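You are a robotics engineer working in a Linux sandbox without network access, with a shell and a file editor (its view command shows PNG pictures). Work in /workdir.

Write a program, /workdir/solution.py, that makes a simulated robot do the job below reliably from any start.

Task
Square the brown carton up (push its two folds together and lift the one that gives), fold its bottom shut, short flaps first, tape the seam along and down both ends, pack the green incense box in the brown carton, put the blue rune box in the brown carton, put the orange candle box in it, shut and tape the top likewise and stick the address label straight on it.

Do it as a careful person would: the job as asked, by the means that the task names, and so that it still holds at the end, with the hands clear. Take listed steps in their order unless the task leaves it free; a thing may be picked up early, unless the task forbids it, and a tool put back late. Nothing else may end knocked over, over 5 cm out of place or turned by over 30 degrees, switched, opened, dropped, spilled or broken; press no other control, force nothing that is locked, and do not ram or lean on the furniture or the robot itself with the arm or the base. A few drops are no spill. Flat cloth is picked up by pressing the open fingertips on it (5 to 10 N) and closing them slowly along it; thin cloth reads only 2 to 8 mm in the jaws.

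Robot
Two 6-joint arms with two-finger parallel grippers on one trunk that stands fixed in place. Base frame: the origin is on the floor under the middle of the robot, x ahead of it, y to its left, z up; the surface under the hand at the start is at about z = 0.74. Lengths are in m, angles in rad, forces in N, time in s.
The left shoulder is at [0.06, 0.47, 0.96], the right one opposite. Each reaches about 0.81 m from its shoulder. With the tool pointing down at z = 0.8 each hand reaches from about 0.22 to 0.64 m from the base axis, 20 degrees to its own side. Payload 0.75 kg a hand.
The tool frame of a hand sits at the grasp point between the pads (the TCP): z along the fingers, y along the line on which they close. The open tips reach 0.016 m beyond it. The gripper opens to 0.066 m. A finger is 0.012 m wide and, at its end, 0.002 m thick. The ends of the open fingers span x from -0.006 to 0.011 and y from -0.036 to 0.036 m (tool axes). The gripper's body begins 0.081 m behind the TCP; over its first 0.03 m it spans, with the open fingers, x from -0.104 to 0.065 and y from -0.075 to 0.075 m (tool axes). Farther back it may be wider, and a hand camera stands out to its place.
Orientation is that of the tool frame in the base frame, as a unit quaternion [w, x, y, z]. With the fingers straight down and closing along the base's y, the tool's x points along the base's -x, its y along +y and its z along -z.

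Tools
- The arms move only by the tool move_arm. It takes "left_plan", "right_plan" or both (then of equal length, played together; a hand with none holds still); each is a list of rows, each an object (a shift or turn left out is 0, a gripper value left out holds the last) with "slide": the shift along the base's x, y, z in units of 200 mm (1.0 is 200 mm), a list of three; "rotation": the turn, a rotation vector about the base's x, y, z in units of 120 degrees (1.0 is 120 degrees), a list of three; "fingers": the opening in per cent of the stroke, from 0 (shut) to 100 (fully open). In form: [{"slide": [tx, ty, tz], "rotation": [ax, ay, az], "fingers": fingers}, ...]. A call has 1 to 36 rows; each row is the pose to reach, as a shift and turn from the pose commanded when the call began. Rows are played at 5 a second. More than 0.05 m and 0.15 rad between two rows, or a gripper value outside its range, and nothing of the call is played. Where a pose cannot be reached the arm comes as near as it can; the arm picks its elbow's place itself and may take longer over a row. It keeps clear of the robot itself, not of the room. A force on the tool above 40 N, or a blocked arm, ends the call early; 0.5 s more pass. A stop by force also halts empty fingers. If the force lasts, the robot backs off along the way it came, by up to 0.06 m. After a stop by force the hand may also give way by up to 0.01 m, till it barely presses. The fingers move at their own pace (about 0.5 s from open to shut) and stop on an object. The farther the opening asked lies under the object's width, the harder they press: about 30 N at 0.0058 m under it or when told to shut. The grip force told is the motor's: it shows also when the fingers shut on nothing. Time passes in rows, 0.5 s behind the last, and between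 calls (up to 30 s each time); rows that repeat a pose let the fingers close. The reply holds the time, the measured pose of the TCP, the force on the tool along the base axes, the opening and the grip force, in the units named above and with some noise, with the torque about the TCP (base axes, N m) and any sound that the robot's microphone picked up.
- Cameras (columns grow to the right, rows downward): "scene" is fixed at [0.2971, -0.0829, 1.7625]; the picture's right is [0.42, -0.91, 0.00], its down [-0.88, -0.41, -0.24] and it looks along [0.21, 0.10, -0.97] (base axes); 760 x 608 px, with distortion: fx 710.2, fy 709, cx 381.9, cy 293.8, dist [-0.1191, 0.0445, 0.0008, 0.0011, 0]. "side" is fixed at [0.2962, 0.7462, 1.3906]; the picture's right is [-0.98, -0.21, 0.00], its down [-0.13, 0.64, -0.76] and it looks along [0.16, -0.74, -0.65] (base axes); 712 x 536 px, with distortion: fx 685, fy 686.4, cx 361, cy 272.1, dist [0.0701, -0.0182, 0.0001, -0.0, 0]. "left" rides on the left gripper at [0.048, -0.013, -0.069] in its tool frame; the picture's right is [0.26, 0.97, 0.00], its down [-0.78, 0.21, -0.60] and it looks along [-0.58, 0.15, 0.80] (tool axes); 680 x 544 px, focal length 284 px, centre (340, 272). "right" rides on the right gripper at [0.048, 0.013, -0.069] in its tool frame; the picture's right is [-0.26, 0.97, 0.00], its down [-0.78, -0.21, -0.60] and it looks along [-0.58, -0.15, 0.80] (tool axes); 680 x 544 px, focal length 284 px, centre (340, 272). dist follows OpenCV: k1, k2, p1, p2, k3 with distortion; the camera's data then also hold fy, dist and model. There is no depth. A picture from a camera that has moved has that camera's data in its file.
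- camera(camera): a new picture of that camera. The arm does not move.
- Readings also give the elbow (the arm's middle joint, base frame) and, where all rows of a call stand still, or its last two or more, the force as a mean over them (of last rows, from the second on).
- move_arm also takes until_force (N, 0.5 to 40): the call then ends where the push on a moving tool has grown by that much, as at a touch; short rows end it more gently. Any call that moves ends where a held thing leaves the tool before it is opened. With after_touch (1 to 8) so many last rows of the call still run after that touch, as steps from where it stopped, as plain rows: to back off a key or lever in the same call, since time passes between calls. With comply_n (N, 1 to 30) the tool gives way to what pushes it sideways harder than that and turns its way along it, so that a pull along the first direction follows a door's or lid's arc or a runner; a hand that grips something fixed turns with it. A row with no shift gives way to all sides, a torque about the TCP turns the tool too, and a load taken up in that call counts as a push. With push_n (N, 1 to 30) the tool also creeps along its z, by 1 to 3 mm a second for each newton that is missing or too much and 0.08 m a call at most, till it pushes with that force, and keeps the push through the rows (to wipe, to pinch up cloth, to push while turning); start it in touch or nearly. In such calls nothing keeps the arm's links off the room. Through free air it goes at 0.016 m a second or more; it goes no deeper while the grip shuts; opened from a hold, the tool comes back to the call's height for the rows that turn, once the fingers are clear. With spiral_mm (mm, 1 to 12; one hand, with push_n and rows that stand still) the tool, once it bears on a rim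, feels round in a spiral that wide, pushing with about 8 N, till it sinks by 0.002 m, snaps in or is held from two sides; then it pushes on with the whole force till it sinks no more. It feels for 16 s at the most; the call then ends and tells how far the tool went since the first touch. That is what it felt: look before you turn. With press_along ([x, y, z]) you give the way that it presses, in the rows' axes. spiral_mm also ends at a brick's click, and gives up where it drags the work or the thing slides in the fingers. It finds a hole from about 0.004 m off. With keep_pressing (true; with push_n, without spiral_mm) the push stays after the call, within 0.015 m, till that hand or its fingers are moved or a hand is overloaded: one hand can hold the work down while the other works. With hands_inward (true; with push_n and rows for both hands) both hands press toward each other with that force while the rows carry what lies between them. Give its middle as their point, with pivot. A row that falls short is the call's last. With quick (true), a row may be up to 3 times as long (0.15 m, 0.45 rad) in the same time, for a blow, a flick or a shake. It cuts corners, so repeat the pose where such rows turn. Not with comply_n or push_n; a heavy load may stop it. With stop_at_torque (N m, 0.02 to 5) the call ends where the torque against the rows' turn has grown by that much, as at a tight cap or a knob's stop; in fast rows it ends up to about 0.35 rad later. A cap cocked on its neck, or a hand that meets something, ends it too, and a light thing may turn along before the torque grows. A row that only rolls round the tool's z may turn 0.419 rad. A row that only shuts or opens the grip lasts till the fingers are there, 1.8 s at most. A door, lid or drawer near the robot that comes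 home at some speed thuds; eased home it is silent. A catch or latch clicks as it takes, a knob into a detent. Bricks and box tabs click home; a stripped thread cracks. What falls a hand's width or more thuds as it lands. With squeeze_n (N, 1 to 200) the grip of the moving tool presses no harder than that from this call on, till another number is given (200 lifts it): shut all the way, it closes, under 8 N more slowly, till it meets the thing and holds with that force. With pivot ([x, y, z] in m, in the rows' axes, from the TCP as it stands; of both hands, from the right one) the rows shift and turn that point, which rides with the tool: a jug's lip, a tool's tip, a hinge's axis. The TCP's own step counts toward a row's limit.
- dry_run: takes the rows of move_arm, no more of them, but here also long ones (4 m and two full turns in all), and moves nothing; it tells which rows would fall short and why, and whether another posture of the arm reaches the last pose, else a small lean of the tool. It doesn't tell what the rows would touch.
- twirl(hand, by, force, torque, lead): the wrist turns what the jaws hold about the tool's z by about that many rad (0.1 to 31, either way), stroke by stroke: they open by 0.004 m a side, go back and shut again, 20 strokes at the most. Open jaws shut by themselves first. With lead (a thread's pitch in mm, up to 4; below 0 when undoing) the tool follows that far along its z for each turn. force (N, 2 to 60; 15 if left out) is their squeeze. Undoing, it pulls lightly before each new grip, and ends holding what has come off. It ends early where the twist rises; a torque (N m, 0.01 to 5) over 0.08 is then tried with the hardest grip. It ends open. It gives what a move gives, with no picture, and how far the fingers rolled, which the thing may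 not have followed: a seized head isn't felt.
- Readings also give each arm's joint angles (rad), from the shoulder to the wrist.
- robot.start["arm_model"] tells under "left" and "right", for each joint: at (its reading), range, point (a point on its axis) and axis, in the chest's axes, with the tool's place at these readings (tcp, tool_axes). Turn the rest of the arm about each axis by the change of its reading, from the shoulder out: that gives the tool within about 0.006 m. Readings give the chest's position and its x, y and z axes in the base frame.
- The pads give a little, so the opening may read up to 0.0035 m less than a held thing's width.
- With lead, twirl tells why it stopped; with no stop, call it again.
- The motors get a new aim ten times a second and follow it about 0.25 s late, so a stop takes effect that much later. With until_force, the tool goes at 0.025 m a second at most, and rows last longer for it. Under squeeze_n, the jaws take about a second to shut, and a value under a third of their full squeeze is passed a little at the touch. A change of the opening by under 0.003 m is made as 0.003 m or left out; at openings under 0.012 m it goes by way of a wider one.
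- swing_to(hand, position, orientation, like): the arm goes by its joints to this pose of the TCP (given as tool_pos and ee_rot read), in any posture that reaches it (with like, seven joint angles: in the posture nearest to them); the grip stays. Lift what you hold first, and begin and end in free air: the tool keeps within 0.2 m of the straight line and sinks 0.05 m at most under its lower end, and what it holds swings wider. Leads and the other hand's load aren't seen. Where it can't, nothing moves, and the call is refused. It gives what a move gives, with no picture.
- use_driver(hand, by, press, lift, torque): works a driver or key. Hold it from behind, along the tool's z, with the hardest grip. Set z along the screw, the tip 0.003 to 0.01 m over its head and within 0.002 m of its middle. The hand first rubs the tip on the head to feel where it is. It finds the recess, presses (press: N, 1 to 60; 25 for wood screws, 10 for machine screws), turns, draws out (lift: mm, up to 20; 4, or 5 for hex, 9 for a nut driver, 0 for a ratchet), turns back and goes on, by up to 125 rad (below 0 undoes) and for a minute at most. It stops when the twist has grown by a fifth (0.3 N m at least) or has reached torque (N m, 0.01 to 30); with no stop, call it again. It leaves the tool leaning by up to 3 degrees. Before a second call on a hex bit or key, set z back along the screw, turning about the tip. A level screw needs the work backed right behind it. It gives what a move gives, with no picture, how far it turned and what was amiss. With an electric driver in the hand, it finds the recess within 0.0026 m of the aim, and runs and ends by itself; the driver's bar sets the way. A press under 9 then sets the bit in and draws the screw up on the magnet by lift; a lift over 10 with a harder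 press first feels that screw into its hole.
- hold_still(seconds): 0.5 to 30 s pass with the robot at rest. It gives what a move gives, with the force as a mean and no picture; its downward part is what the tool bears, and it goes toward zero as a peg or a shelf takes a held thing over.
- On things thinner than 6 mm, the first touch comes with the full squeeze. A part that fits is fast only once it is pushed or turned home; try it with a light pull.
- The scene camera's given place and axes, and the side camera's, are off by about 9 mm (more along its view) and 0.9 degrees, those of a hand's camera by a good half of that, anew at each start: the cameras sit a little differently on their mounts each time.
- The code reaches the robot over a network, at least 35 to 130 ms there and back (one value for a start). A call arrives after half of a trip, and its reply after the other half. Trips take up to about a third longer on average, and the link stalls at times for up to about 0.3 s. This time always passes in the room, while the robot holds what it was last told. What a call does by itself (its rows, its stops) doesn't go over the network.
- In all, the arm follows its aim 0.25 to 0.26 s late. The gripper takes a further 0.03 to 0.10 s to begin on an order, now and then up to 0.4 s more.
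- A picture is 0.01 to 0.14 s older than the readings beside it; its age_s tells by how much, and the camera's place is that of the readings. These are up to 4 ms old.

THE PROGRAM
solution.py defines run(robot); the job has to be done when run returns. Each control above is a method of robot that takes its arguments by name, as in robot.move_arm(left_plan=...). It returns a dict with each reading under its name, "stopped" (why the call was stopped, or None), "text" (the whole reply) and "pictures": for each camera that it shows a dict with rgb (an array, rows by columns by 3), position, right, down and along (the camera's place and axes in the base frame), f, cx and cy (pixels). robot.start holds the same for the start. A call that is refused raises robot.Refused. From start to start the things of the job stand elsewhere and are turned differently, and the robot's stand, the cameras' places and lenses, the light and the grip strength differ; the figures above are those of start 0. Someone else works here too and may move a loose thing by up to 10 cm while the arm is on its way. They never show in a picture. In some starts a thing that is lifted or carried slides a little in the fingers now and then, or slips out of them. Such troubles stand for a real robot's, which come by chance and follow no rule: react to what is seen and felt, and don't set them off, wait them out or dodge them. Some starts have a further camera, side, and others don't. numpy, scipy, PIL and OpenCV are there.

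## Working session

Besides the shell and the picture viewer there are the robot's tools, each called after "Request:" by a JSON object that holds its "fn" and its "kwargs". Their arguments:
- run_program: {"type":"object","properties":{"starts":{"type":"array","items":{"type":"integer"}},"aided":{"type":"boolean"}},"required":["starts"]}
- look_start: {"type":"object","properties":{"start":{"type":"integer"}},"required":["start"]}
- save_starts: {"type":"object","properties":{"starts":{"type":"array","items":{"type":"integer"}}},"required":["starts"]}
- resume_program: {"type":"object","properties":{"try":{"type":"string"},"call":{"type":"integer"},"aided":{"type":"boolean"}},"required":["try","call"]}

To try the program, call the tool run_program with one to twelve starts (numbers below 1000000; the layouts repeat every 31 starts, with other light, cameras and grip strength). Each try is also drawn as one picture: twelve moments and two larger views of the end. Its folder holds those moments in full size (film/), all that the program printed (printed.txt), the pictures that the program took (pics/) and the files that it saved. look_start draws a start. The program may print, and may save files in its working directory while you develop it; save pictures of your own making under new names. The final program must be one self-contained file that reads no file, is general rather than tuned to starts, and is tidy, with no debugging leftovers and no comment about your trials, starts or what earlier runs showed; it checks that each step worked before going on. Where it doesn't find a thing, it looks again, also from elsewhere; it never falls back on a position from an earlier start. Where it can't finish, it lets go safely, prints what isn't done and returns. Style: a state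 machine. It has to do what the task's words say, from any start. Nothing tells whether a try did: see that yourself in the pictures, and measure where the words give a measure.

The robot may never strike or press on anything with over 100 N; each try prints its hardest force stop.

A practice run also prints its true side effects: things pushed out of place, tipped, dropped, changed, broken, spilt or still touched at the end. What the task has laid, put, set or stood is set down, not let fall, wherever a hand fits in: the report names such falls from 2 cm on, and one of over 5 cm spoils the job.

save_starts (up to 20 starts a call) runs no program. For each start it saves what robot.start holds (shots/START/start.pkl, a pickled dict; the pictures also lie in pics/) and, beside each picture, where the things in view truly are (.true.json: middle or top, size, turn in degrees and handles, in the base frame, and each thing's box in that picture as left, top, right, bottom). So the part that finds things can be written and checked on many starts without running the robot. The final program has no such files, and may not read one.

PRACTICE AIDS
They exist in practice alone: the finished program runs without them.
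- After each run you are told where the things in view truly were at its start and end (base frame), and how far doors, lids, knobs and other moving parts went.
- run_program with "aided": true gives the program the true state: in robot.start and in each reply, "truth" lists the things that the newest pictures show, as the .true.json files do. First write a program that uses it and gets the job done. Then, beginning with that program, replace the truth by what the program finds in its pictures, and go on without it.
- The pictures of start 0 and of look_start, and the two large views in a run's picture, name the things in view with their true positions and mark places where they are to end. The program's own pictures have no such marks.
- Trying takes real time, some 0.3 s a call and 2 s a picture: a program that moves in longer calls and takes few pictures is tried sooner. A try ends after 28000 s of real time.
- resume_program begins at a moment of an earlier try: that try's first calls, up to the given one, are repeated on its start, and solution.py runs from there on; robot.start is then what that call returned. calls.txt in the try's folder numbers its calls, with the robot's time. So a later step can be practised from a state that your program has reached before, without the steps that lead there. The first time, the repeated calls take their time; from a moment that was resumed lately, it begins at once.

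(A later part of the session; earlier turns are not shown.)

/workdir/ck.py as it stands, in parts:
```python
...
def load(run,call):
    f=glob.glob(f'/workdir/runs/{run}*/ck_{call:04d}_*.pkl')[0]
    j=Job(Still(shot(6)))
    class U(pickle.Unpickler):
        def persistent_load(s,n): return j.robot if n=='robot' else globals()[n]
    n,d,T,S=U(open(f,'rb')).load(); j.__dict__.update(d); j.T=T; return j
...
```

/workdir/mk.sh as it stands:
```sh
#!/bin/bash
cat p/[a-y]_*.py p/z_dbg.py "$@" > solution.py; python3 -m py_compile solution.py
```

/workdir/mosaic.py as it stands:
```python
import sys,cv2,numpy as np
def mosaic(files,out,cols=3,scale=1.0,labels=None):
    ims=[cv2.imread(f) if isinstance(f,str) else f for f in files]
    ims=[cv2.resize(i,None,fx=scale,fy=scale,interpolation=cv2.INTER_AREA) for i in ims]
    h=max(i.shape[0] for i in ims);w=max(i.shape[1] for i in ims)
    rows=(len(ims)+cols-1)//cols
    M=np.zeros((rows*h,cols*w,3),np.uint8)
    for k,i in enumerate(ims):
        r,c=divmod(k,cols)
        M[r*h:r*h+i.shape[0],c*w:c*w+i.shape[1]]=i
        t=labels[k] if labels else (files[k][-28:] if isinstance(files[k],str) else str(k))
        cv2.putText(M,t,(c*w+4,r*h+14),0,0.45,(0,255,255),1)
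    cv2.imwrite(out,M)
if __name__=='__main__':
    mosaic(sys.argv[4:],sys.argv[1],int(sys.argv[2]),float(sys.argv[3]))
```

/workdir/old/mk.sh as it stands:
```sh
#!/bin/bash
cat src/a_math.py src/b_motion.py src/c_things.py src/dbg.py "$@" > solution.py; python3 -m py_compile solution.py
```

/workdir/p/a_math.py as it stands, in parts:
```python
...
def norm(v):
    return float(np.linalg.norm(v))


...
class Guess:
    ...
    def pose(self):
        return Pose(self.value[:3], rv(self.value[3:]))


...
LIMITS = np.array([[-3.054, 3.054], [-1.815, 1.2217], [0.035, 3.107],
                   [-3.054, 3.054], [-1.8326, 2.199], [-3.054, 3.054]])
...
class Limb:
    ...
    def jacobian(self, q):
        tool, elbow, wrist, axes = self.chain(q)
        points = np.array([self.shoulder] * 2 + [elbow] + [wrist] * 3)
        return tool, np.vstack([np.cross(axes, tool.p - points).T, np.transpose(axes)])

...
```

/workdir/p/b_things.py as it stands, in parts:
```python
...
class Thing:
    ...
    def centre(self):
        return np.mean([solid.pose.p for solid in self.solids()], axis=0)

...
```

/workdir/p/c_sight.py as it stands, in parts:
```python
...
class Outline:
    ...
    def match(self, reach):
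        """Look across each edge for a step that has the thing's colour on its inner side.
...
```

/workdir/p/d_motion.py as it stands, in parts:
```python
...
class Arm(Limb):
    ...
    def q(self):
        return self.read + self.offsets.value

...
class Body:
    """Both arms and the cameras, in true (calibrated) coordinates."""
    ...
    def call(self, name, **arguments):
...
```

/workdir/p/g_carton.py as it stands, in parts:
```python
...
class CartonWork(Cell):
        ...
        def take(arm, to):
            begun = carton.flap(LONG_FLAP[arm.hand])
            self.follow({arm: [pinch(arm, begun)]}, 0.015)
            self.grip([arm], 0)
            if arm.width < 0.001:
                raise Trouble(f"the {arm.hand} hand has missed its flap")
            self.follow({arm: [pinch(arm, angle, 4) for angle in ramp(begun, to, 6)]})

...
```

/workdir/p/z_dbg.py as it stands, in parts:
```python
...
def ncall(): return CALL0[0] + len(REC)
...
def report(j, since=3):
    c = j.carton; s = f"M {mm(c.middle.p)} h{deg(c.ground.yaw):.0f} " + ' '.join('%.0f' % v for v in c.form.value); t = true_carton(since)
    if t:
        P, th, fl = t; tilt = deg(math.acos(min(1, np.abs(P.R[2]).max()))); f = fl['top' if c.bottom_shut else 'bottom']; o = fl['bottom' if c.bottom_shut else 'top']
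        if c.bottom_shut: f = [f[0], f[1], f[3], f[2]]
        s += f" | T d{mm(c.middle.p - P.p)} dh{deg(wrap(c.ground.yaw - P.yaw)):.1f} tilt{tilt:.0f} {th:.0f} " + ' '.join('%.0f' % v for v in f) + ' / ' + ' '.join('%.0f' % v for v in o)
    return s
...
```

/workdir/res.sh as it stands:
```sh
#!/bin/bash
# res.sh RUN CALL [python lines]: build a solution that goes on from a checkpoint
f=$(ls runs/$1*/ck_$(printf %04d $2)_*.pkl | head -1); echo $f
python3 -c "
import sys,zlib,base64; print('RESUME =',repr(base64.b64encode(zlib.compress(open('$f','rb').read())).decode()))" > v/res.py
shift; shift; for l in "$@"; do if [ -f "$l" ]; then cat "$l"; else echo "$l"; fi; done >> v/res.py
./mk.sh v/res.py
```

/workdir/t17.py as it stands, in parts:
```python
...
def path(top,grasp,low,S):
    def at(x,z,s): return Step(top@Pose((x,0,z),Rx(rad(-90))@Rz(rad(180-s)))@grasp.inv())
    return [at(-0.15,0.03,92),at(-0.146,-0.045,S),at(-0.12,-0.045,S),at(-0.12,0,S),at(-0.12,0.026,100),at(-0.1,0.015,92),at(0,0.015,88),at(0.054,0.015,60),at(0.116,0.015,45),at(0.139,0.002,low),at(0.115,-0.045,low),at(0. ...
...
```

```bash
cd /workdir && d=runs/129_start332/pics; python3 mosaic.py /tmp/m.png 3 0.75 $d/194_left.png $d/196_right.png $d/197_scene.png $d/237_left.png $d/239_right.png $d/240_scene.png; ls runs/129_start332/film; sed -n 200,212p runs/129_start332/calls.txt; sed -n 1,260p p/d_motion.py
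```

```text
00_0s.png
01_93s.png
02_347s.png
03_523s.png
04_681s.png
05_752s.png
06_889s.png
07_939s.png
08_1011s.png
09_1104s.png
10_1267s.png
11_1312s.png
200 356.3 s move_arm
201 357.5 s move_arm
202 363.1 s move_arm
203 364.1 s move_arm
204 366.1 s move_arm
205 366.9 s swing_to
206 367.8 s move_arm
207 369.8 s move_arm
208 371.2 s move_arm
209 372.5 s swing_to
210 374.5 s move_arm
211 374.5 s camera
212 378.0 s move_arm


# ------------------------------------------------------------------ motion

class Arm(Limb):
    """One soft arm: where it is, where it is meant to be, and the command that takes it there."""

    def __init__(self, hand, side):
        super().__init__(side)
        self.hand, self.told = hand, Limb(side)                                         # as the robot believes it to be
        self.offsets = Guess(np.zeros(6), np.radians([0.8, 0.5, 0.5, 2.5, 1.6, 2.2]))   # true angles less readings
        self.camera = Camera(hand, self)
        self.read = self.goal = self.asked = self.sent = None
        self.adrift = True              # whether the robot's command may differ from the one sent
        self.rub = np.zeros(6)          # the side on which each joint's friction bears
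        self.trim = np.zeros(6)         # what feedback has added to the command
        self.force = np.zeros(3)        # with which it is pushing
        self.width = self.squeeze = 0.0
        self.thing = self.grasp = self.held = self.load = None
        self.origin = None              # the pose in which it took what it holds
        self.carry(None)

    def carry(self, thing, grasp=Pose()):
        """Note what the hand holds, if anything, and that thing's pose in the tool frame."""
        self.thing, self.grasp = thing, grasp
        self.held = thing and thing.balls(grasp)
        self.load = (thing.weight * Z, grasp @ thing.balance) if thing else (np.zeros(3), TIP)

    def take(self, reply):
        q = np.delete(np.array(reply[self.hand + "_joint angles"], float), 2)
        tool, J = self.told.jacobian(q)
        self.read = q + np.linalg.pinv(J[:3], 0.05) @ (np.array(reply[self.hand + "_tool_pos"]) - tool.p)
        self.width, self.squeeze = reply[self.hand + "_gripper_width"], reply[self.hand + "_finger_force"]

    def restart(self, reply):
        """The robot has put its command where the arm stands."""
        self.sent = Pose(reply[self.hand + "_tool_pos"], from_quat(reply[self.hand + "_ee_rot"]))
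        self.goal, self.asked, self.adrift = self.q, self.read, True
        self.rub, self.trim, self.force = np.zeros(6), np.zeros(6), np.zeros(3)

    @property
    def q(self):
        return self.read + self.offsets.value

    @property
    def pose(self):
        return self.fk(self.q)

    @property
    def aim(self):
        return self.fk(self.goal)

    def balls(self, postures=None, opening=None):
        postures = self.q[None] if postures is None else postures
        return self.cover(postures, self.width if opening is None else opening, self.held)

    def command(self, q, step=None):
        """The posture to ask for so that the arm goes to posture q, bearing its load and pushing as the step says."""
        self.rub = np.clip(self.rub + (q - self.goal) / 0.002, -1, 1)
        self.goal, self.force = q, step.force if step else np.zeros(3)
        sag, friction = self.sag_and_friction(q)
        lead = sag + friction * self.rub + self.trim
        tool, J = self.jacobian(q)
        for force, point in (self.load, (self.force, step.at if step else TIP)):
            lead = lead + J.T @ np.r_[force, np.cross(tool.R @ point, force)] / STIFFNESS
        return np.clip(q - self.offsets.value + lead, LIMITS[:, 0] + 0.003, LIMITS[:, 1] - 0.003)


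class Step:
    """A pose on a tool path, with the force to push with at a point of the tool."""

    def __init__(self, pose, force=(0, 0, 0), at=TIP):
        self.pose, self.force, self.at = pose, np.array(force, float), at

    def moved(self, shift):
        return Step(self.pose.moved(shift))

    def backed(self, distance):
        return Step(self.pose.backed(distance))

    def toward(self, other, t):
        point = Pose(other.at)
        pose = (self.pose @ point).toward(other.pose @ point, t) @ point.inv()
        return Step(pose, self.force + (other.force - self.force) * t, other.at)

    def rows_to(self, other, pace):
        shift, turn = self.pose.gap(other.pose)
        return math.ceil(max(1, shift / pace, turn / min(0.14, pace * 12), norm(other.force - self.force) / 2.6) - 0.05)


def touch(frame, point, axes, at=TIP, force=(0, 0, 0)):
    """The step that puts a point of the tool on a point of a frame; axes and force are given in that frame too."""
    return Step(frame @ Pose(point - axes @ at, axes), frame.R @ force, at)


def filled(steps, parts):
    """The steps after the first, each reached in its number of parts."""
    return [start.toward(end, (i + 1) / n) if i + 1 < n else end
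            for start, end, n in zip(steps, steps[1:], parts) for i in range(n)]


def rows_between(arm, start, end):
    """Into how many rows a move between two postures has to be cut."""
    n = max(1, math.ceil(np.abs(end - start).max() / 0.14))
    while True:
        tool = arm.fk(np.linspace(start, end, n + 1))
        shift = np.linalg.norm(np.diff(tool.p, axis=0), axis=1).max()
        turn = np.arccos(np.clip(((tool.R[1:] * tool.R[:-1]).sum(axis=(1, 2)) - 1) / 2, -1, 1)).max()
        worst = max(shift / 0.044, turn / 0.135)
        if worst <= 1:
            return n
        n = max(n + 1, math.ceil(n * worst))


class Body:
    """Both arms and the cameras, in true (calibrated) coordinates."""

    def __init__(self, robot):
        self.robot = robot
        self.arms = self.left, self.right = Arm("left", 1), Arm("right", -1)
        self.scene = Camera("scene")
        self.heard = ""
        for arm in self.arms:
            arm.take(robot.start)
            arm.restart(robot.start)
            View(arm.camera, robot.start["pictures"][arm.hand], self.arms)

    def other(self, arm):
        return self.left if arm is self.right else self.right

    def call(self, name, **arguments):
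        try:
            reply = getattr(self.robot, name)(**arguments)
        except self.robot.Refused as refusal:
            raise Trouble(f"{name} was refused: {refusal}") from None
        if "left_tool_pos" in reply:
            for arm in self.arms:
                arm.take(reply)
        self.heard += str(reply.get("heard") or "")
        return reply

    def listen(self):
        """What has been heard since this was last asked."""
        heard, self.heard = self.heard, ""
        return heard

    def picture(self, camera):
        return View(camera, self.call("camera", camera=camera.name)["pictures"][camera.name], self.arms)

    def check(self, reply, arms):
        """A stop is trouble, and so is falling short of a pose by more than a little."""
        fault = reply["stopped"]
        for key in (key for key in reply if "out of reach" in key):
            gaps = np.array(re.findall(r"short by ([\d.]+) m and ([\d.]+) rad", str(reply[key])), float)
            if not len(gaps) or (gaps > (0.005, 0.04)).any():
                fault = fault or key
        if fault:
            for arm in arms:
                arm.restart(reply)
            raise Trouble(fault)

    def swing(self, arm, q, halvings=2):
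        """Go to a posture by the joints, in shorter swings if need be; this also fixes what the command is."""
        start, asked = arm.goal, arm.command(q)
        pose = arm.told.fk(asked)
        try:
            reply = self.call("swing_to", hand=arm.hand, position=pose.p.tolist(), orientation=to_quat(pose.R),
                              like=np.insert(asked, 2, 0).tolist())
        except Trouble:
            arm.goal = start
            if not halvings:
                raise
            for posture in ((start + q) / 2, q):
                self.swing(arm, posture, halvings - 1)
        else:
            arm.asked, arm.sent, arm.adrift = asked, pose, False
            self.check(reply, [arm])

    def resume(self, arm):
        """At the start and after a stop, the command is only roughly known; a small swing upwards fixes it."""
        if arm.adrift:
            self.swing(arm, arm.goal - vec(0, 0.03, 0, 0, 0, 0))

    def play(self, plans, opening=None, **options):
        """Play lists of (posture, step), one for each arm, together."""
        rows = {arm: [] for arm in plans}
        for i in range(max(len(plan) for plan in plans.values())):
            asked = {arm: arm.command(*plan[min(i, len(plan) - 1)]) for arm, plan in plans.items()}
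            parts = max(rows_between(arm, arm.asked, asked[arm]) for arm in plans)
            for arm in plans:
                rows[arm] += [arm.told.fk(q) for q in np.linspace(arm.asked, asked[arm], parts + 1)[1:]]
                arm.asked = asked[arm]
        fingers = {} if opening is None else {"fingers": float(np.clip(opening / STROKE * 100, 0, 100))}
        for first in range(0, len(rows[next(iter(plans))]), 36):
            arguments = dict(options)
            for arm in plans:
                base, part = arm.sent, rows[arm][first:first + 36]
                arguments[arm.hand + "_plan"] = [{"slide": ((pose.p - base.p) / 0.2).tolist(), **fingers,
                                                  "rotation": (lg(pose.R @ base.R.T) / rad(120)).tolist()}
                                                 for pose in part]
                arm.sent = part[-1]
            self.check(self.call("move_arm", **arguments), plans)

    def follow(self, paths, pace=0.025, opening=None):
        """Go straight from step to step at so many metres a row; the arms' lists are equally long and run together."""
        paths = {arm: [Step(arm.aim, arm.force)] + steps for arm, steps in paths.items()}
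        parts = np.max([[a.rows_to(b, pace) for a, b in zip(steps, steps[1:])] for steps in paths.values()], axis=0)
        plans = {}
        for arm, steps in paths.items():
            steps = filled(steps, parts)
            postures = arm.ik([step.pose for step in steps], np.sign(arm.goal[4]))
            if ease(np.vstack([arm.goal, postures])) < -0.12:
                raise Trouble(f"the {arm.hand} arm cannot follow its path")
            plans[arm] = list(zip(postures, steps))
        self.play(plans, opening)

    def pass_through(self, arm, postures, opening=None):
        """Go through postures by the joints. A straight wrist is crossed by swings, as tool paths stick there."""
        fine = [q for a, b in zip([arm.goal] + postures, postures)
                for q in a + (b - a) * ramp(0, 1, 0.13 / max(np.abs(b - a).max(), 1e-6))[:, None]]
        run, crossing = [], abs(arm.goal[4]) < STRAIGHT_WRIST * 0.9
        for q in fine:
            bent = abs(q[4]) > STRAIGHT_WRIST * 0.9
            if bent and not crossing:
                run.append((q, None))
                continue
            if run:
                self.play({arm: run}, opening)
            run, crossing = [], not bent
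            if bent or (np.abs(q - arm.goal).max() > 0.45 and abs(q[4]) > 0.06):
                self.swing(arm, q)
        if run or opening is not None:
            self.play({arm: run or [(arm.goal, None)]}, opening)

    def settle(self, *arms, within=0.0012):
        """In free air, take out what is left between aim and reading."""
        for _ in range(3):
            off = [arm for arm in arms
                   if norm(arm.pose @ TIP - arm.aim @ TIP) > within or arm.pose.gap(arm.aim)[1] > 0.012]
            if not off:
                break
            for arm in off:
                error = arm.goal - arm.q
                matters = np.abs(error) > vec(1, 1, 1.5, 2.5, 2.5, 5) * 1e-3
                turning = matters & (np.sign(error) != np.sign(arm.rub))
                arm.rub = np.where(matters, np.sign(error), arm.rub)
                arm.trim = np.clip(arm.trim + np.where(turning, 0.3, 0.9) * error * matters, -0.06, 0.06)
            self.play({arm: [(arm.goal, None)] for arm in off})

    def feel(self, steps, height, point):
        """Lower hands under their steps till a point of each bears on a level top; tells how far off that reads."""
        for depth, pace in ((0.008, 0.012), (-0.007, 0.003)):
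            self.follow({arm: [step.moved(Z * (height + depth - (step.pose @ point)[2]))]
                         for arm, step in steps.items()}, pace)
            if depth > 0:
                self.settle(*steps)
        return {arm: (arm.pose @ point)[2] - height for arm in steps}

    def grip(self, arms, opening):
        self.play({arm: [(arm.goal, None)] * 2 for arm in arms}, opening)
```

View /tmp/m.png

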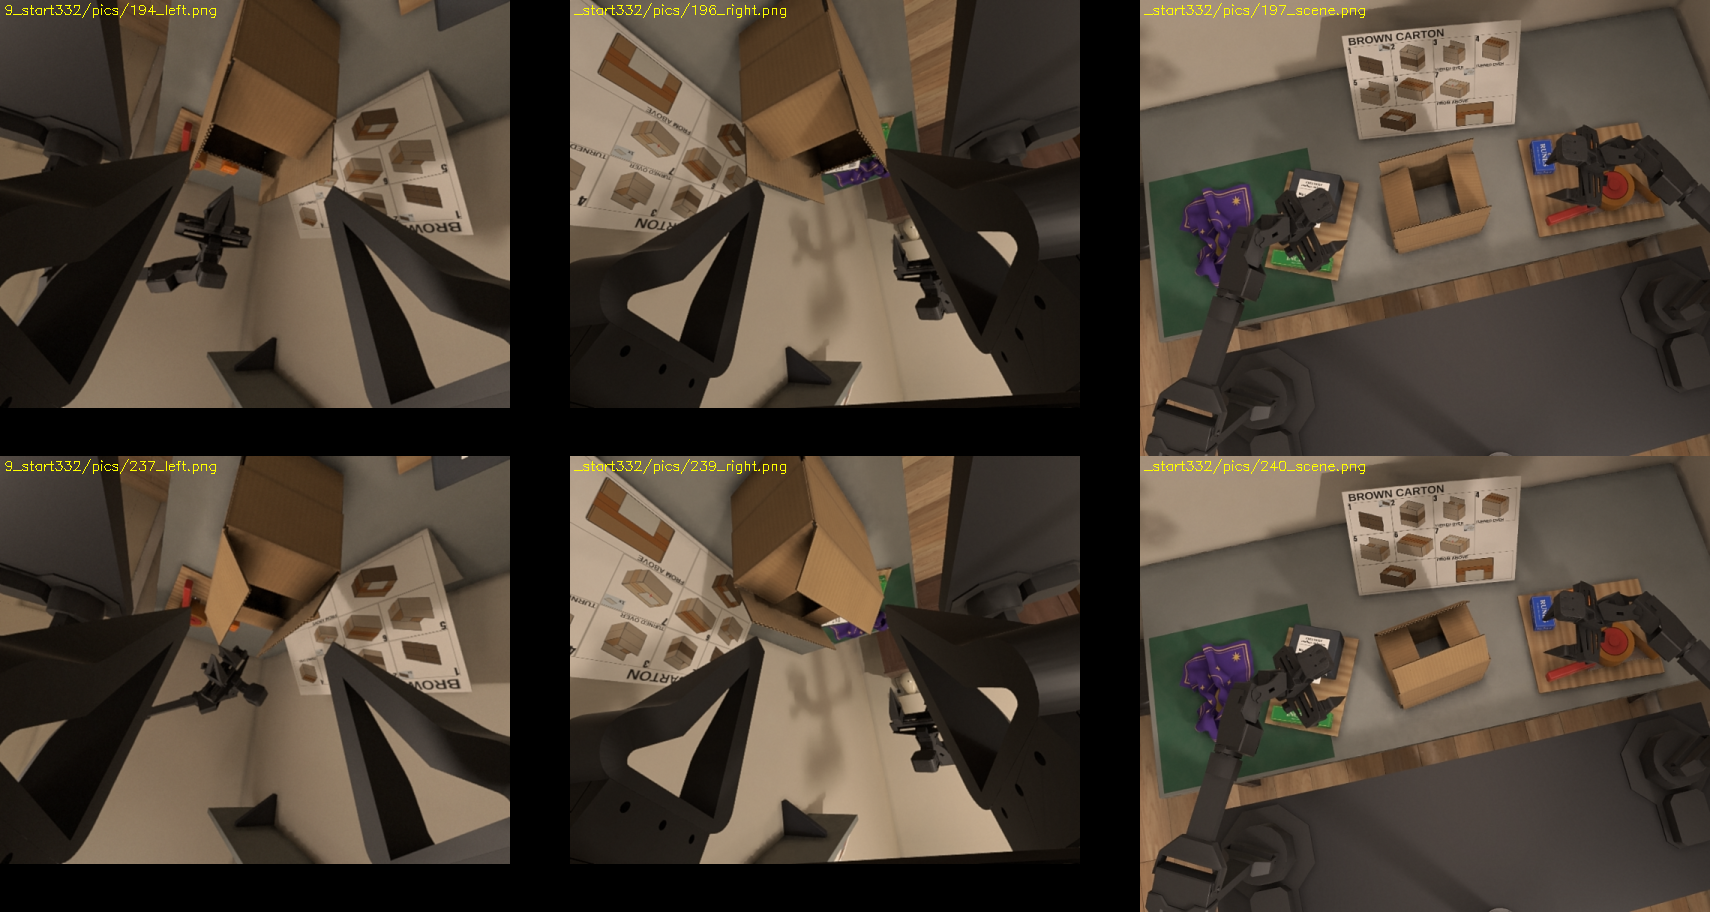

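```bash
cd /workdir && cat > t72.py <<'EOF'
import glob,re,pickle,os,numpy as np
for d in sorted(glob.glob('runs/12[138]_*/')):
    if not os.path.exists(d+'rec.pkl'): continue
    L=open(d+'log.txt').read().split('\n'); S=[(int(l.split()[0]),l.split()[1]) for l in L if re.match(r'\d+ [A-Z_]+',l)]
    start,rec=pickle.load(open(d+'rec.pkl','rb')); base=min(int(os.path.basename(f)[3:7]) for f in glob.glob(d+'ck_*.pkl')); out=[]
    for (a,s),(b,_) in zip(S,S[1:]):
        if s!='LONG_FLAPS': continue
        R=[(i+base+1,r) for i,(n,c,r) in enumerate(rec) if a<=i+base<b and 'left_wrist_force' in r and r['left_gripper_width']<0.008 and r['right_gripper_width']<0.008 and r['left_finger_force']>5]
        if len(R)>1:
            n,r=R[1]; q=r['left_joint angles']; out.append('#%d L%s T%.1f R%2.0f q5=%.2f'%(n,np.round(r['left_wrist_force']).astype(int),np.linalg.norm(r['left_wrist_torque']),np.linalg.norm(r['right_wrist_force']),q[5]))
    print(d[5:-1],' | '.join(out))
EOF
python3 t72.py
```

```text
121_start234 #218 L[-6 10 36] T6.7 R 5 q5=-0.78 | #673 L[-1  2 14] T2.0 R 5 q5=-1.07
121_start237 #174 L[ 3 -1 11] T1.2 R 6 q5=-0.85 | #541 L[ 3 -1  8] T0.5 R 5 q5=-1.11
121_start239 #233 L[ 2  0 12] T1.5 R 6 q5=-0.79 | #584 L[ 0 -1 15] T2.0 R 5 q5=-1.07
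121_start240 #173 L[2 0 8] T0.3 R 6 q5=-0.81 | #524 L[ 6 -2  9] T0.7 R 7 q5=-1.06
121_start242 #168 L[0 1 7] T0.4 R 6 q5=-0.84 | #536 L[ 1  0 10] T0.6 R 5 q5=-1.11
121_start243 #210 L[-6  9 33] T5.8 R 5 q5=-0.80 | #562 L[ 2 -1  9] T0.9 R 4 q5=-1.07
121_start244 #183 L[ 2 -1  7] T0.3 R 6 q5=-0.86 | #541 L[1 0 8] T0.6 R 6 q5=-1.13
123_start241 #202 L[ 3 -1  8] T0.2 R 5 q5=-0.81 | #578 L[ 2 -1 11] T1.3 R 5 q5=-1.08
123_start245 #313 L[ 2 -1  9] T0.7 R 5 q5=-0.88 | #712 L[ 4 -3  9] T0.7 R 4 q5=-1.15
123_start246 #198 L[-6  9 34] T5.9 R 5 q5=-0.87 | #544 L[-1  2  7] T0.4 R 5 q5=-1.12
123_start247 #169 L[-7  2  0] T0.5 R10 q5=-0.59 | #531 L[-1  1 10] T0.6 R 6 q5=-1.09
123_start257 #172 L[ 0  5 32] T5.2 R 7 q5=-0.84 | #539 L[ 1 -1 10] T0.6 R 4 q5=-1.07
123_start258 #195 L[0 0 8] T0.2 R 5 q5=-0.83 | #531 L[0 0 9] T0.4 R 7 q5=-1.09
123_start264 #202 L[ 2 -1 11] T1.2 R 7 q5=-0.82 | #545 L[-1  1 13] T1.7 R 6 q5=-1.07
128_start317 #176 L[ 2  1 10] T1.1 R 5 q5=-0.85 | #536 L[ 2 -3 11] T1.1 R 5 q5=-1.10
128_start318 #173 L[ 0  1 13] T1.7 R 5 q5=-0.82 | #518 L[ 2  1 10] T0.6 R 5 q5=-1.09
128_start319 #162 L[-8  5  3] T0.1 R 9 q5=-0.59 | #507 L[ 0  1 10] T0.5 R 5 q5=-1.07
128_start320 #194 L[-8  4  3] T0.3 R 9 q5=-0.66 | #540 L[ 2 -2  8] T0.5 R 8 q5=-1.09
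128_start321 #184 L[-2  7 33] T6.0 R 8 q5=-0.85 | #551 L[ 1 -1  8] T0.6 R 4 q5=-1.10
128_start322 #193 L[ 3 -1  8] T0.4 R 5 q5=-0.80 | #536 L[ 5 -2  6] T0.3 R 5 q5=-0.96
128_start323 #205 L[-1  7 36] T5.9 R11 q5=-0.89 | #563 L[ 1  1 10] T0.6 R 5 q5=-1.13
128_start324 #182 L[ 0  0 10] T0.7 R 5 q5=-0.83 | #548 L[ 2 -2  9] T0.4 R 6 q5=-1.09
```

```bash
cd /workdir && cat > t73.py <<'EOF'
exec(open('ck.py').read())
import re as _re
print(LIMITS.T)
for d in sorted(glob.glob('runs/12[138]_*/')):
    if not os.path.exists(d+'rec.pkl'): continue
    L=open(d+'log.txt').read().split('\n'); S=[(int(l.split()[0]),l.split()[1]) for l in L if _re.match(r'\d+ [A-Z_]+',l)]
    start,rec=pickle.load(open(d+'rec.pkl','rb')); base=min(int(os.path.basename(f)[3:7]) for f in glob.glob(d+'ck_*.pkl')); out=[]
    for (a,s),(b,_) in zip(S,S[1:]):
        if s!='LONG_FLAPS': continue
        R=[(i+base+1,r) for i,(n,c,r) in enumerate(rec) if a<=i+base<b and 'left_wrist_force' in r and r['left_gripper_width']<0.008 and r['right_gripper_width']<0.008 and r['left_finger_force']>5]
        if len(R)>1:
            n,r=R[1]; j=load(d[5:-1],a); j.left.take(r); tool,J=j.left.told.jacobian(j.left.read)
            tau=J.T@np.r_[r['left_wrist_force'],r['left_wrist_torque']]
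            print(d[5:-1],'F%2.0f'%norm(r['left_wrist_force']),'q',np.round(j.left.read,2),'tau',np.round(tau,1),'tcp',np.round(j.left.pose.p,3),'feeder',np.round(j.feeder.centre[:2],2)); break
EOF
export OMP_NUM_THREADS=1 OPENBLAS_NUM_THREADS=1; python3 t73.py; sed -n 136,246p p/a_math.py
```

```text
[[-3.054  -1.815   0.035  -3.054  -1.8326 -3.054 ]
 [ 3.054   1.2217  3.107   3.054   2.199   3.054 ]]
121_start234 F38 q [ 0.64  0.4   2.03 -0.53 -0.78 -0.82] tau [  1.1 -13.8  -4.7  -0.2  -2.1   2.1] tcp [0.454 0.079 0.962] feeder [0.38 0.38]
121_start237 F11 q [ 0.59  0.43  2.06 -0.62 -0.85 -0.9 ] tau [-0.6 -4.7 -3.5  0.9 -0.9  0.4] tcp [0.455 0.09  0.939] feeder [0.5  0.32]
121_start239 F12 q [ 0.65  0.44  2.04 -0.61 -0.79 -0.88] tau [-0.7 -5.2 -3.4  0.7 -0.9  0.5] tcp [0.453 0.078 0.939] feeder [0.51 0.29]
121_start240 F 8 q [ 0.6   0.43  2.06 -0.7  -0.81 -0.87] tau [-0.7 -3.9 -2.9  0.7 -1.1  0.2] tcp [0.452 0.095 0.936] feeder [0.56 0.25]
121_start242 F 8 q [ 0.61  0.42  2.07 -0.52 -0.85 -0.94] tau [-0.5 -3.7 -2.3  0.6 -1.2  0.3] tcp [0.449 0.084 0.936] feeder [0.52 0.29]
121_start243 F35 q [ 0.67  0.38  2.06 -0.47 -0.8  -0.94] tau [  1.3 -13.   -4.7  -0.1  -2.5   2.1] tcp [0.447 0.084 0.96 ] feeder [0.59 0.39]
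121_start244 F 8 q [ 0.61  0.43  2.05 -0.65 -0.86 -0.83] tau [-0.4 -3.8 -3.1  0.6 -1.3  0.2] tcp [0.453 0.088 0.936] feeder [0.47 0.4 ]
123_start241 F 8 q [ 0.63  0.43  2.07 -0.59 -0.81 -0.98] tau [-0.8 -4.  -3.4  0.7 -1.2  0.1] tcp [0.455 0.088 0.937] feeder [0.44 0.34]
123_start245 F 9 q [ 0.67  0.42  2.09 -0.58 -0.88 -0.92] tau [-0.5 -4.2 -3.1  1.  -1.1  0.4] tcp [0.446 0.084 0.938] feeder [0.46 0.33]
123_start246 F36 q [ 0.63  0.37  2.08 -0.52 -0.87 -0.85] tau [  0.7 -13.1  -4.9   0.1  -2.3   2. ] tcp [0.444 0.085 0.961] feeder [0.51 0.33]
123_start247 F 7 q [ 0.55  0.34  1.89 -1.29 -0.59  0.27] tau [ 1.8 -0.5  1.3 -0.1 -1.1  0.2] tcp [0.46  0.092 0.959] feeder [0.42 0.3 ]
123_start257 F33 q [ 0.55  0.38  2.06 -0.61 -0.84 -0.82] tau [ -0.4 -12.4  -6.4   0.7  -2.2   1.8] tcp [0.458 0.101 0.963] feeder [0.54 0.38]
123_start258 F 9 q [ 0.63  0.44  2.05 -0.56 -0.83 -0.9 ] tau [-0.  -4.5 -3.   0.4 -1.5  0.1] tcp [0.455 0.091 0.934] feeder [0.52 0.32]
123_start264 F12 q [ 0.64  0.41  2.1  -0.6  -0.82 -0.89] tau [-0.4 -4.9 -3.6  0.8 -1.1  0.5] tcp [0.446 0.093 0.938] feeder [0.33 0.46]
128_start317 F11 q [ 0.63  0.42  2.08 -0.54 -0.85 -0.97] tau [-1.1 -4.5 -2.8  0.7 -0.8  0.3] tcp [0.45  0.087 0.937] feeder [0.45 0.33]
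128_start318 F13 q [ 0.61  0.42  2.07 -0.57 -0.82 -0.94] tau [-0.7 -5.4 -2.9  0.6 -0.8  0.4] tcp [0.449 0.089 0.938] feeder [0.51 0.34]
128_start319 F10 q [ 0.54  0.4   1.79 -1.3  -0.59  0.28] tau [ 1.  -1.8  1.1 -0.2 -0.9  0.1] tcp [0.471 0.073 0.959] feeder [0.54 0.37]
128_start320 F10 q [ 0.55  0.37  1.85 -1.38 -0.66  0.32] tau [ 1.6 -1.6  1.1 -0.2 -1.2  0.1] tcp [0.465 0.09  0.959] feeder [0.52 0.32]
128_start321 F34 q [ 0.6   0.39  2.03 -0.51 -0.85 -0.77] tau [ -0.4 -12.7  -5.7   0.6  -1.9   2.2] tcp [0.457 0.085 0.963] feeder [0.56 0.29]
128_start322 F 8 q [ 0.64  0.43  2.06 -0.59 -0.8  -0.9 ] tau [-0.7 -4.2 -3.6  0.6 -1.5  0.1] tcp [0.451 0.087 0.936] feeder [0.42 0.26]
128_start323 F36 q [ 0.62  0.37  2.08 -0.62 -0.89 -0.88] tau [ -0.2 -13.6  -6.5   0.6  -2.6   2.1] tcp [0.453 0.089 0.966] feeder [0.42 0.3 ]
128_start324 F10 q [ 0.64  0.43  2.06 -0.64 -0.83 -0.9 ] tau [ 0.1 -4.6 -2.8  0.5 -1.2  0.3] tcp [0.449 0.09  0.937] feeder [0.51 0.33]
class Guess:
    """Numbers to be estimated: what is expected, how far off that may be (0: fixed) and the best value so far."""

    def __init__(self, expected, spread):
        self.expected, self.spread = np.array(expected, float), np.array(spread, float)
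        self.value = self.expected.copy()

    @property
    def pose(self):
        return Pose(self.value[:3], rv(self.value[3:]))


# ------------------------------------------------------------------ arm model

UPPER_ARM, FOREARM, HAND_LENGTH, ELBOW_BEND = 0.30594, 0.3, 0.1997, 0.1974
LIMITS = np.array([[-3.054, 3.054], [-1.815, 1.2217], [0.035, 3.107],
                   [-3.054, 3.054], [-1.8326, 2.199], [-3.054, 3.054]])
RANGE = np.array([[-1.2, 1.75], [-0.7, 1.2], [0.47, 2.9],          # the part of the limits that plans may use
                  [-3.0, 3.0], [-1.79, 2.15], [-3.0, 3.0]])
STRAIGHT_WRIST = 0.2                                                # tool paths keep the wrist bent by more than this
STIFFNESS = vec(78, 340, 320, 48, 110, 25)
STROKE = 0.066
TIP, FORE_CORNER, REAR_CORNER = vec(0.003, 0, 0.016), vec(-0.003, 0, 0.016), vec(0.0095, 0, 0.016)

# The hand as balls (x, y, z, radius; tool frame). A finger's y counts from its pad.
FINGER_BALLS = np.array([(x, r, z, r) for z, r, across in (
    (13.5, 2.5, (-1, 7)), (5, 3.5, (-3.5, 9)), (-5, 5, (-6, 10)), (-17, 7.5, (-8, 11)), (-33, 10.5, (-11, 12)),
    (-52, 14, (-14, 14)), (-72, 15, (-8, 8))) for x in across]) / 1000
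HAND_BALLS = np.array([(0, y, -97, 18) for y in (-60, -30, 0, 30, 60)] + [
    (53, 0, -83, 17), (32, 0, -97, 12), (-82, 0, -118, 28), (-45, 0, -118, 18), (0, 0, -125, 32), (0, 0, -162, 31),
    (0, 0, -200, 37)]) / 1000
FINGERTIPS = 20         # so many of an arm's first balls make up the fingers' free ends


class Limb:
    """The geometry of the left arm (side 1) or the right one (side -1)."""

    def __init__(self, side):
        self.side, self.mounting = side, Guess(np.zeros(3), (0.004, 0.0025, 0.0025))

    @property
    def shoulder(self):
        return vec(0.06, 0.47 * self.side, 0.96) + self.mounting.value

    def chain(self, q):
        """For one posture or many: the tool's pose, the elbow, the wrist and the joints' axes."""
        m = -self.side
        R = Rz(m * q[..., 0]) @ Ry(q[..., 1] + ELBOW_BEND)
        elbow, pitch = self.shoulder + R[..., 2] * UPPER_ARM, R[..., 1]
        R = R @ Ry(q[..., 2] - ELBOW_BEND)
        wrist, fore = elbow + R[..., 2] * FOREARM, R[..., 2]
        R = R @ Rz(m * q[..., 3])
        nod = R[..., 1]
        R = R @ Ry(q[..., 4]) @ Rz(m * q[..., 5])
        axes = m * Z, pitch, pitch, m * fore, nod, m * R[..., 2]
        return Pose(wrist + R[..., 2] * HAND_LENGTH, R), elbow, wrist, axes

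    def fk(self, q):
        return self.chain(q)[0]

    def jacobian(self, q):
        tool, elbow, wrist, axes = self.chain(q)
        points = np.array([self.shoulder] * 2 + [elbow] + [wrist] * 3)
        return tool, np.vstack([np.cross(axes, tool.p - points).T, np.transpose(axes)])

    def ik(self, poses, bend):
        """Postures for these poses, the wrist bent one way (1) or the other (-1); too far gives a straight elbow."""
        m, R = -self.side, np.array([pose.R for pose in poses])
        w = np.array([pose.p for pose in poses]) - R[..., 2] * HAND_LENGTH - self.shoulder
        c = ((w * w).sum(-1) - UPPER_ARM ** 2 - FOREARM ** 2) / (2 * UPPER_ARM * FOREARM)
        waist, elbow = np.arctan2(w[:, 1], w[:, 0]), np.arccos(np.clip(c, -1, 1))
        lift = (np.arctan2(np.hypot(w[:, 0], w[:, 1]), w[:, 2])
                - np.arctan2(FOREARM * np.sin(elbow), UPPER_ARM + FOREARM * np.cos(elbow)))
        M = bend * np.swapaxes(Rz(waist) @ Ry(lift + elbow), 1, 2) @ R
        return np.column_stack([m * waist, lift - ELBOW_BEND, elbow + ELBOW_BEND - np.maximum(c - 1, 0),
                                m * np.arctan2(M[:, 1, 2], M[:, 0, 2]),
                                bend * np.arccos(np.clip(bend * M[:, 2, 2], -1, 1)),
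                                m * np.arctan2(M[:, 2, 1], -M[:, 2, 0])])

    def sag_and_friction(self, q):
        """How far a joint's command has to lead its reading: against gravity, and against friction."""
        tool, elbow, wrist, axes = self.chain(q)
        base, along = self.shoulder, tool.R[:, 2]
        links = [(0.8, base + (elbow - base) * 0.7), (0.32, elbow + (wrist - elbow) * 0.35),
                 (0.41, elbow + (wrist - elbow) * 0.8), (0.1, wrist + along * 0.04),
                 (0.55, wrist + along * 0.1 - tool.R[:, 0] * 0.01)]
        torque, mass, moment = np.zeros(6), 0.0, np.zeros(3)
        for j, pivot in zip(range(5, 0, -1), (wrist, wrist, wrist, elbow, base)):
            mass, moment = mass + links[j - 1][0], moment + links[j - 1][0] * links[j - 1][1]
            lever = moment - mass * pivot
            torque[j] = 9.81 * (lever[0] * axes[j][1] - lever[1] * axes[j][0])
        sag = vec(0, -1.85, 0.9, 0, -1.0, 0) - vec(0, 2.85, 2.9, 16, 7, 0) * torque
        return sag * 1e-3, vec(4.9, 4.0 + 1.2 * abs(torque[1]), 8.5, 4.3, 3.2, 7.5) * 1e-3

    def cover(self, postures, opening, held=None):
        """Middles (posture, ball, 3) and radii of the balls that cover the arm and what it holds."""
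        fingers = [(FINGER_BALLS + vec(0, opening / 2, 0, 0)) * vec(1, side, 1, 1) for side in (1, -1)]
        own = np.vstack([np.stack(fingers, 1).reshape(-1, 4), HAND_BALLS] + ([] if held is None else [held]))
        tool, elbow, wrist, _ = self.chain(postures)
        links = [wrist + (elbow - wrist) * t for t in np.linspace(0.15, 1, 7)]
        links += [elbow + (self.shoulder - elbow) * t for t in (0.2, 0.4, 0.6)]
        middles = np.concatenate([tool.p[:, None] + own[:, :3] @ np.swapaxes(tool.R, 1, 2), np.stack(links, 1)], 1)
        return middles, np.r_[own[:, 3], 0.04, 0.04, 0.034, 0.03, 0.03, 0.035, 0.05, 0.05, 0.05, 0.05]


def ease(postures):
    """How far a run of postures stays from what an arm cannot do (rad); below 0 it cannot follow it."""
    if len(postures) > 1 and np.abs(np.diff(postures, axis=0)).max() > 2.5:
        return -1.0
    return float(min((postures - RANGE[:, 0]).min(), (RANGE[:, 1] - postures).min(),
                     np.abs(postures[:, 4]).min() - STRAIGHT_WRIST))
```

```bash
cd /workdir && grep -E "LONG_FLAPS|CREASE" runs/128_start323/log.txt runs/128_start321/log.txt | cut -c1-200; ls runs/128_start323/pics | grep -c side; ls runs/128_start321/pics | grep -c side; ls runs/123_start246/pics | grep -c side;  cat > v/lf.py <<'EOF'
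_fo=Body.follow
def _f2(self,paths,*a,**k):
    L=self.left
    if list(paths)==[L] and len(paths[L])>8 and L.width<0.008:
        steps=paths[L]
        for part in (steps[:-6],steps[-6:-4],steps[-4:-2],steps[-2:]):
            _fo(self,{L:part},*a,**k); r=REC[-1][2]; log(ncall(),st(L),r['left_wrist_force'],r['left_wrist_torque'],report(self,0))
        for c in ('side','scene','right','left'):
            try: self.call('camera',camera=c)
            except Trouble: pass
        log(report(self,0)); raise Halt
    return _fo(self,paths,*a,**k)
Body.follow=_f2
EOF
```

```text
runs/128_start323/log.txt:177 LONG_FLAPS cf0.73 w0.32 M (416,9,866) h94 90 87 87 40 24 | T d(-5,-1,0) dh0.5 tilt0 90 85 86 37 26 / 0 0 -7 0
runs/128_start323/log.txt:213 CREASE cf0.77 w0.76 M (406,16,866) h100 90 87 87 46 45 | T d(-3,-1,0) dh0.5 tilt0 90 86 86 45 45 / 0 0 -9 1
runs/128_start323/log.txt:529 LONG_FLAPS cf0.95 w0.80 M (419,-8,793) h89 90 87 87 24 26 | T d(1,-1,1) dh0.2 tilt0 90 84 84 27 24 / 90 90 90 90
runs/128_start323/log.txt:571 CREASE cf0.91 w0.72 M (415,-4,793) h93 90 87 87 44 46 | T d(1,-1,1) dh0.5 tilt0 90 86 86 44 45 / 90 90 90 90
runs/128_start321/log.txt:157 LONG_FLAPS cf0.76 w0.83 M (427,9,866) h96 90 87 87 37 26 | T d(-4,6,0) dh0.4 tilt0 90 85 86 38 26 / 0 0 -5 1
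runs/128_start321/log.txt:192 CREASE cf0.85 w0.77 M (424,19,866) h103 90 87 87 45 44 | T d(-4,6,0) dh0.2 tilt0 90 86 86 44 44 / 0 0 -5 0
runs/128_start321/log.txt:520 LONG_FLAPS cf0.85 w0.91 M (422,-10,793) h89 90 87 87 27 29 | T d(-3,6,1) dh0.6 tilt0 90 84 84 29 28 / 90 90 90 90
runs/128_start321/log.txt:559 CREASE cf0.97 w0.92 M (421,-9,793) h90 90 87 87 44 45 | T d(-4,6,1) dh0.4 tilt0 90 86 86 44 44 / 90 90 90 90
2
2
2
```

```bash
cd /workdir && ./res.sh 128_start323 177 v/lf.py
```

```text
runs/128_start323/ck_0177_LONG_FLAPS.pkl
```

Request:
{"fn": "resume_program", "kwargs": {"try": "128_start323", "call": 177, "aided": true}}

```text
start 323: the program ran to its end; ended at 357 s after 34 calls; force stops 0; side effects: order carton back bottom is still touched; order carton front bottom is still touched; order carton right bottom is still touched; picture: runs/130_start323/film.png
truly, at the start (base frame, m): brown carton middle [0.465, 0.085, 0.742], turned -90.0 degrees; green incense box middle [0.408, 0.453, 0.762], turned -174.0 degrees; brown carton inside top [0.42, 0.085, 0.818], turned -90.0 degrees; blue rune box middle [0.663, -0.45, 0.765], turned 102.0 degrees; orange candle box middle [0.572, -0.493, 0.774], turned 113.0 degrees; address label middle [0.416, 0.318, 0.824], turned -177.0 degrees; brown carton back bottom flap middle [0.376, -0.065, 0.751], turned to 0.0 degrees (shut 90.0, open 0.0); label feeder middle [0.418, 0.292, 0.786], turned -177.0 degrees; brown carton back wall middle [0.465, -0.065, 0.751], turned to 178.0 degrees (shut 90.0, open 0.0); brown carton left bottom flap middle [0.38, 0.12, 0.748], turned to 0.0 degrees (shut 90.0, open 0.0); brown carton left wall middle [0.465, 0.12, 0.748], turned to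 2.0 degrees (shut 90.0, open 0.0); brown carton front bottom flap middle [0.376, 0.085, 0.742], turned to 0.0 degrees (shut 90.0, open 0.0); order board middle [0.414, 0.353, 0.744], turned -177.0 degrees; brown carton back top flap middle [0.554, -0.065, 0.751], turned to 0.0 degrees (shut 90.0, open 0.0); brown carton left top flap middle [0.55, 0.12, 0.748], turned to 0.0 degrees (shut 90.0, open 0.0); brown carton front top flap middle [0.554, 0.085, 0.742], turned to 0.0 degrees (shut 90.0, open 0.0)
truly, at the end (base frame, m): brown carton middle [0.36, 0.005, 0.861], turned -89.0 degrees; green incense box middle [0.408, 0.453, 0.762], turned -174.0 degrees; brown carton inside top [0.425, 0.006, 0.921], turned -89.0 degrees; blue rune box middle [0.663, -0.45, 0.765], turned 102.0 degrees; orange candle box middle [0.572, -0.493, 0.774], turned 113.0 degrees; address label middle [0.416, 0.318, 0.824], turned -177.0 degrees; brown carton right bottom flap middle [0.425, -0.064, 0.921], turned to 92.0 degrees (shut 90.0, open 0.0); brown carton left bottom flap middle [0.425, 0.083, 0.924], turned to 88.7 degrees (shut 90.0, open 0.0); brown carton right wall middle [0.437, -0.102, 0.877], turned to 92.4 degrees (shut 90.0, open 0.0); brown carton back bottom flap middle [0.465, 0.014, 0.961], turned to 50.1 degrees (shut 90.0, open 0.0); brown carton front bottom flap middle [0.382, 0.005, 0.93], turned to 72.2 degrees (shut 90.0, open 0.0); brown carton left wall middle [0.432, 0.122, 0.877], turned to 92.4 degrees (shut 90.0, open 0.0); brown carton back wall middle [0.51, 0.015, 0.893], turned to 87.5 degrees (shut 90.0, open 0.0); brown carton left top flap middle [0.45, 0.122, 0.794], turned to 0.0 degrees (shut 90.0, open 0.0); brown carton front top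 flap middle [0.357, 0.005, 0.776], turned to -32.1 degrees (shut 90.0, open 0.0); brown carton back top flap middle [0.528, 0.015, 0.806], turned to 0.7 degrees (shut 90.0, open 0.0)
truly, parts that move: brown carton back bottom flap turns from 90 (shut) to 0 (open) degrees: 0 at the start, -1.5 to 50.1 on the way, 50.1 at the end; brown carton back wall turns from 90 (shut) to 0 (open) degrees: 178 at the start, 71.1 to 178 on the way, 87.5 at the end; brown carton left bottom flap turns from 90 (shut) to 0 (open) degrees: 0 at the start, -22.3 to 91.8 on the way, 88.7 at the end; brown carton left wall turns from 90 (shut) to 0 (open) degrees: 2 at the start, 2 to 108.9 on the way, 92.4 at the end; brown carton front bottom flap turns from 90 (shut) to 0 (open) degrees: 0 at the start, -0.4 to 72.3 on the way, 72.2 at the end; brown carton back top flap turns from 90 (shut) to 0 (open) degrees: 0 at the start, -1.3 to 2.1 on the way, 0.7 at the end; brown carton left top flap turns from 90 (shut) to 0 (open) degrees: 0 at the start, 0 to 0 on the way, 0 at the end; brown carton front top flap turns from 90 (shut) to 0 (open) degrees: 0 at the start, -32.1 to 3.1 on the way, -32.1 at the end
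```

```bash
cd /workdir && cat runs/130_start323/log.txt | cut -c1-250; d=runs/130_start323/pics; python3 mosaic.py /tmp/m.png 2 1 $(ls $d/*.png | tail -4)
```

```text
204 l tip(471,75,951) err(-3,-3,2) w2.6 [8.1, -6.3, 1.8] [-0.08, 0.24, -0.03] M (421,5,866) h90 90 87 87 65 2 | T d(2,-5,0) dh-0.6 tilt0 92 88 89 64 34 / 0 0 2 2
205 l tip(464,76,947) err(-4,-2,2) w2.6 [5.1, -6.5, 1.9] [0.23, 0.26, 0.33] M (421,5,866) h90 90 87 87 65 2 | T d(2,-5,0) dh-0.5 tilt0 92 88 89 64 46 / 0 0 2 2
206 l tip(463,78,950) err(-0,-1,12) w3.7 [1.1, 5.6, 21.1] [2.01, 3.09, -1.82] M (421,5,866) h90 90 87 87 65 2 | T d(0,-6,-3) dh-0.7 tilt2 92 89 89 66 48 / 0 0 -3 2
207 l tip(462,77,964) err(2,-2,33) w4.9 [-0.6, 9.9, 35.2] [3.06, 4.28, -3.0] M (421,5,866) h90 90 87 87 65 2 | T d(-13,-5,-11) dh-0.9 tilt11 92 89 92 72 50 / 0 0 -30 2
M (421,5,866) h90 90 87 87 65 2 | T d(-14,-5,-11) dh-0.8 tilt12 92 89 92 72 50 / 0 0 -32 1
calls 211 cpu 1
```

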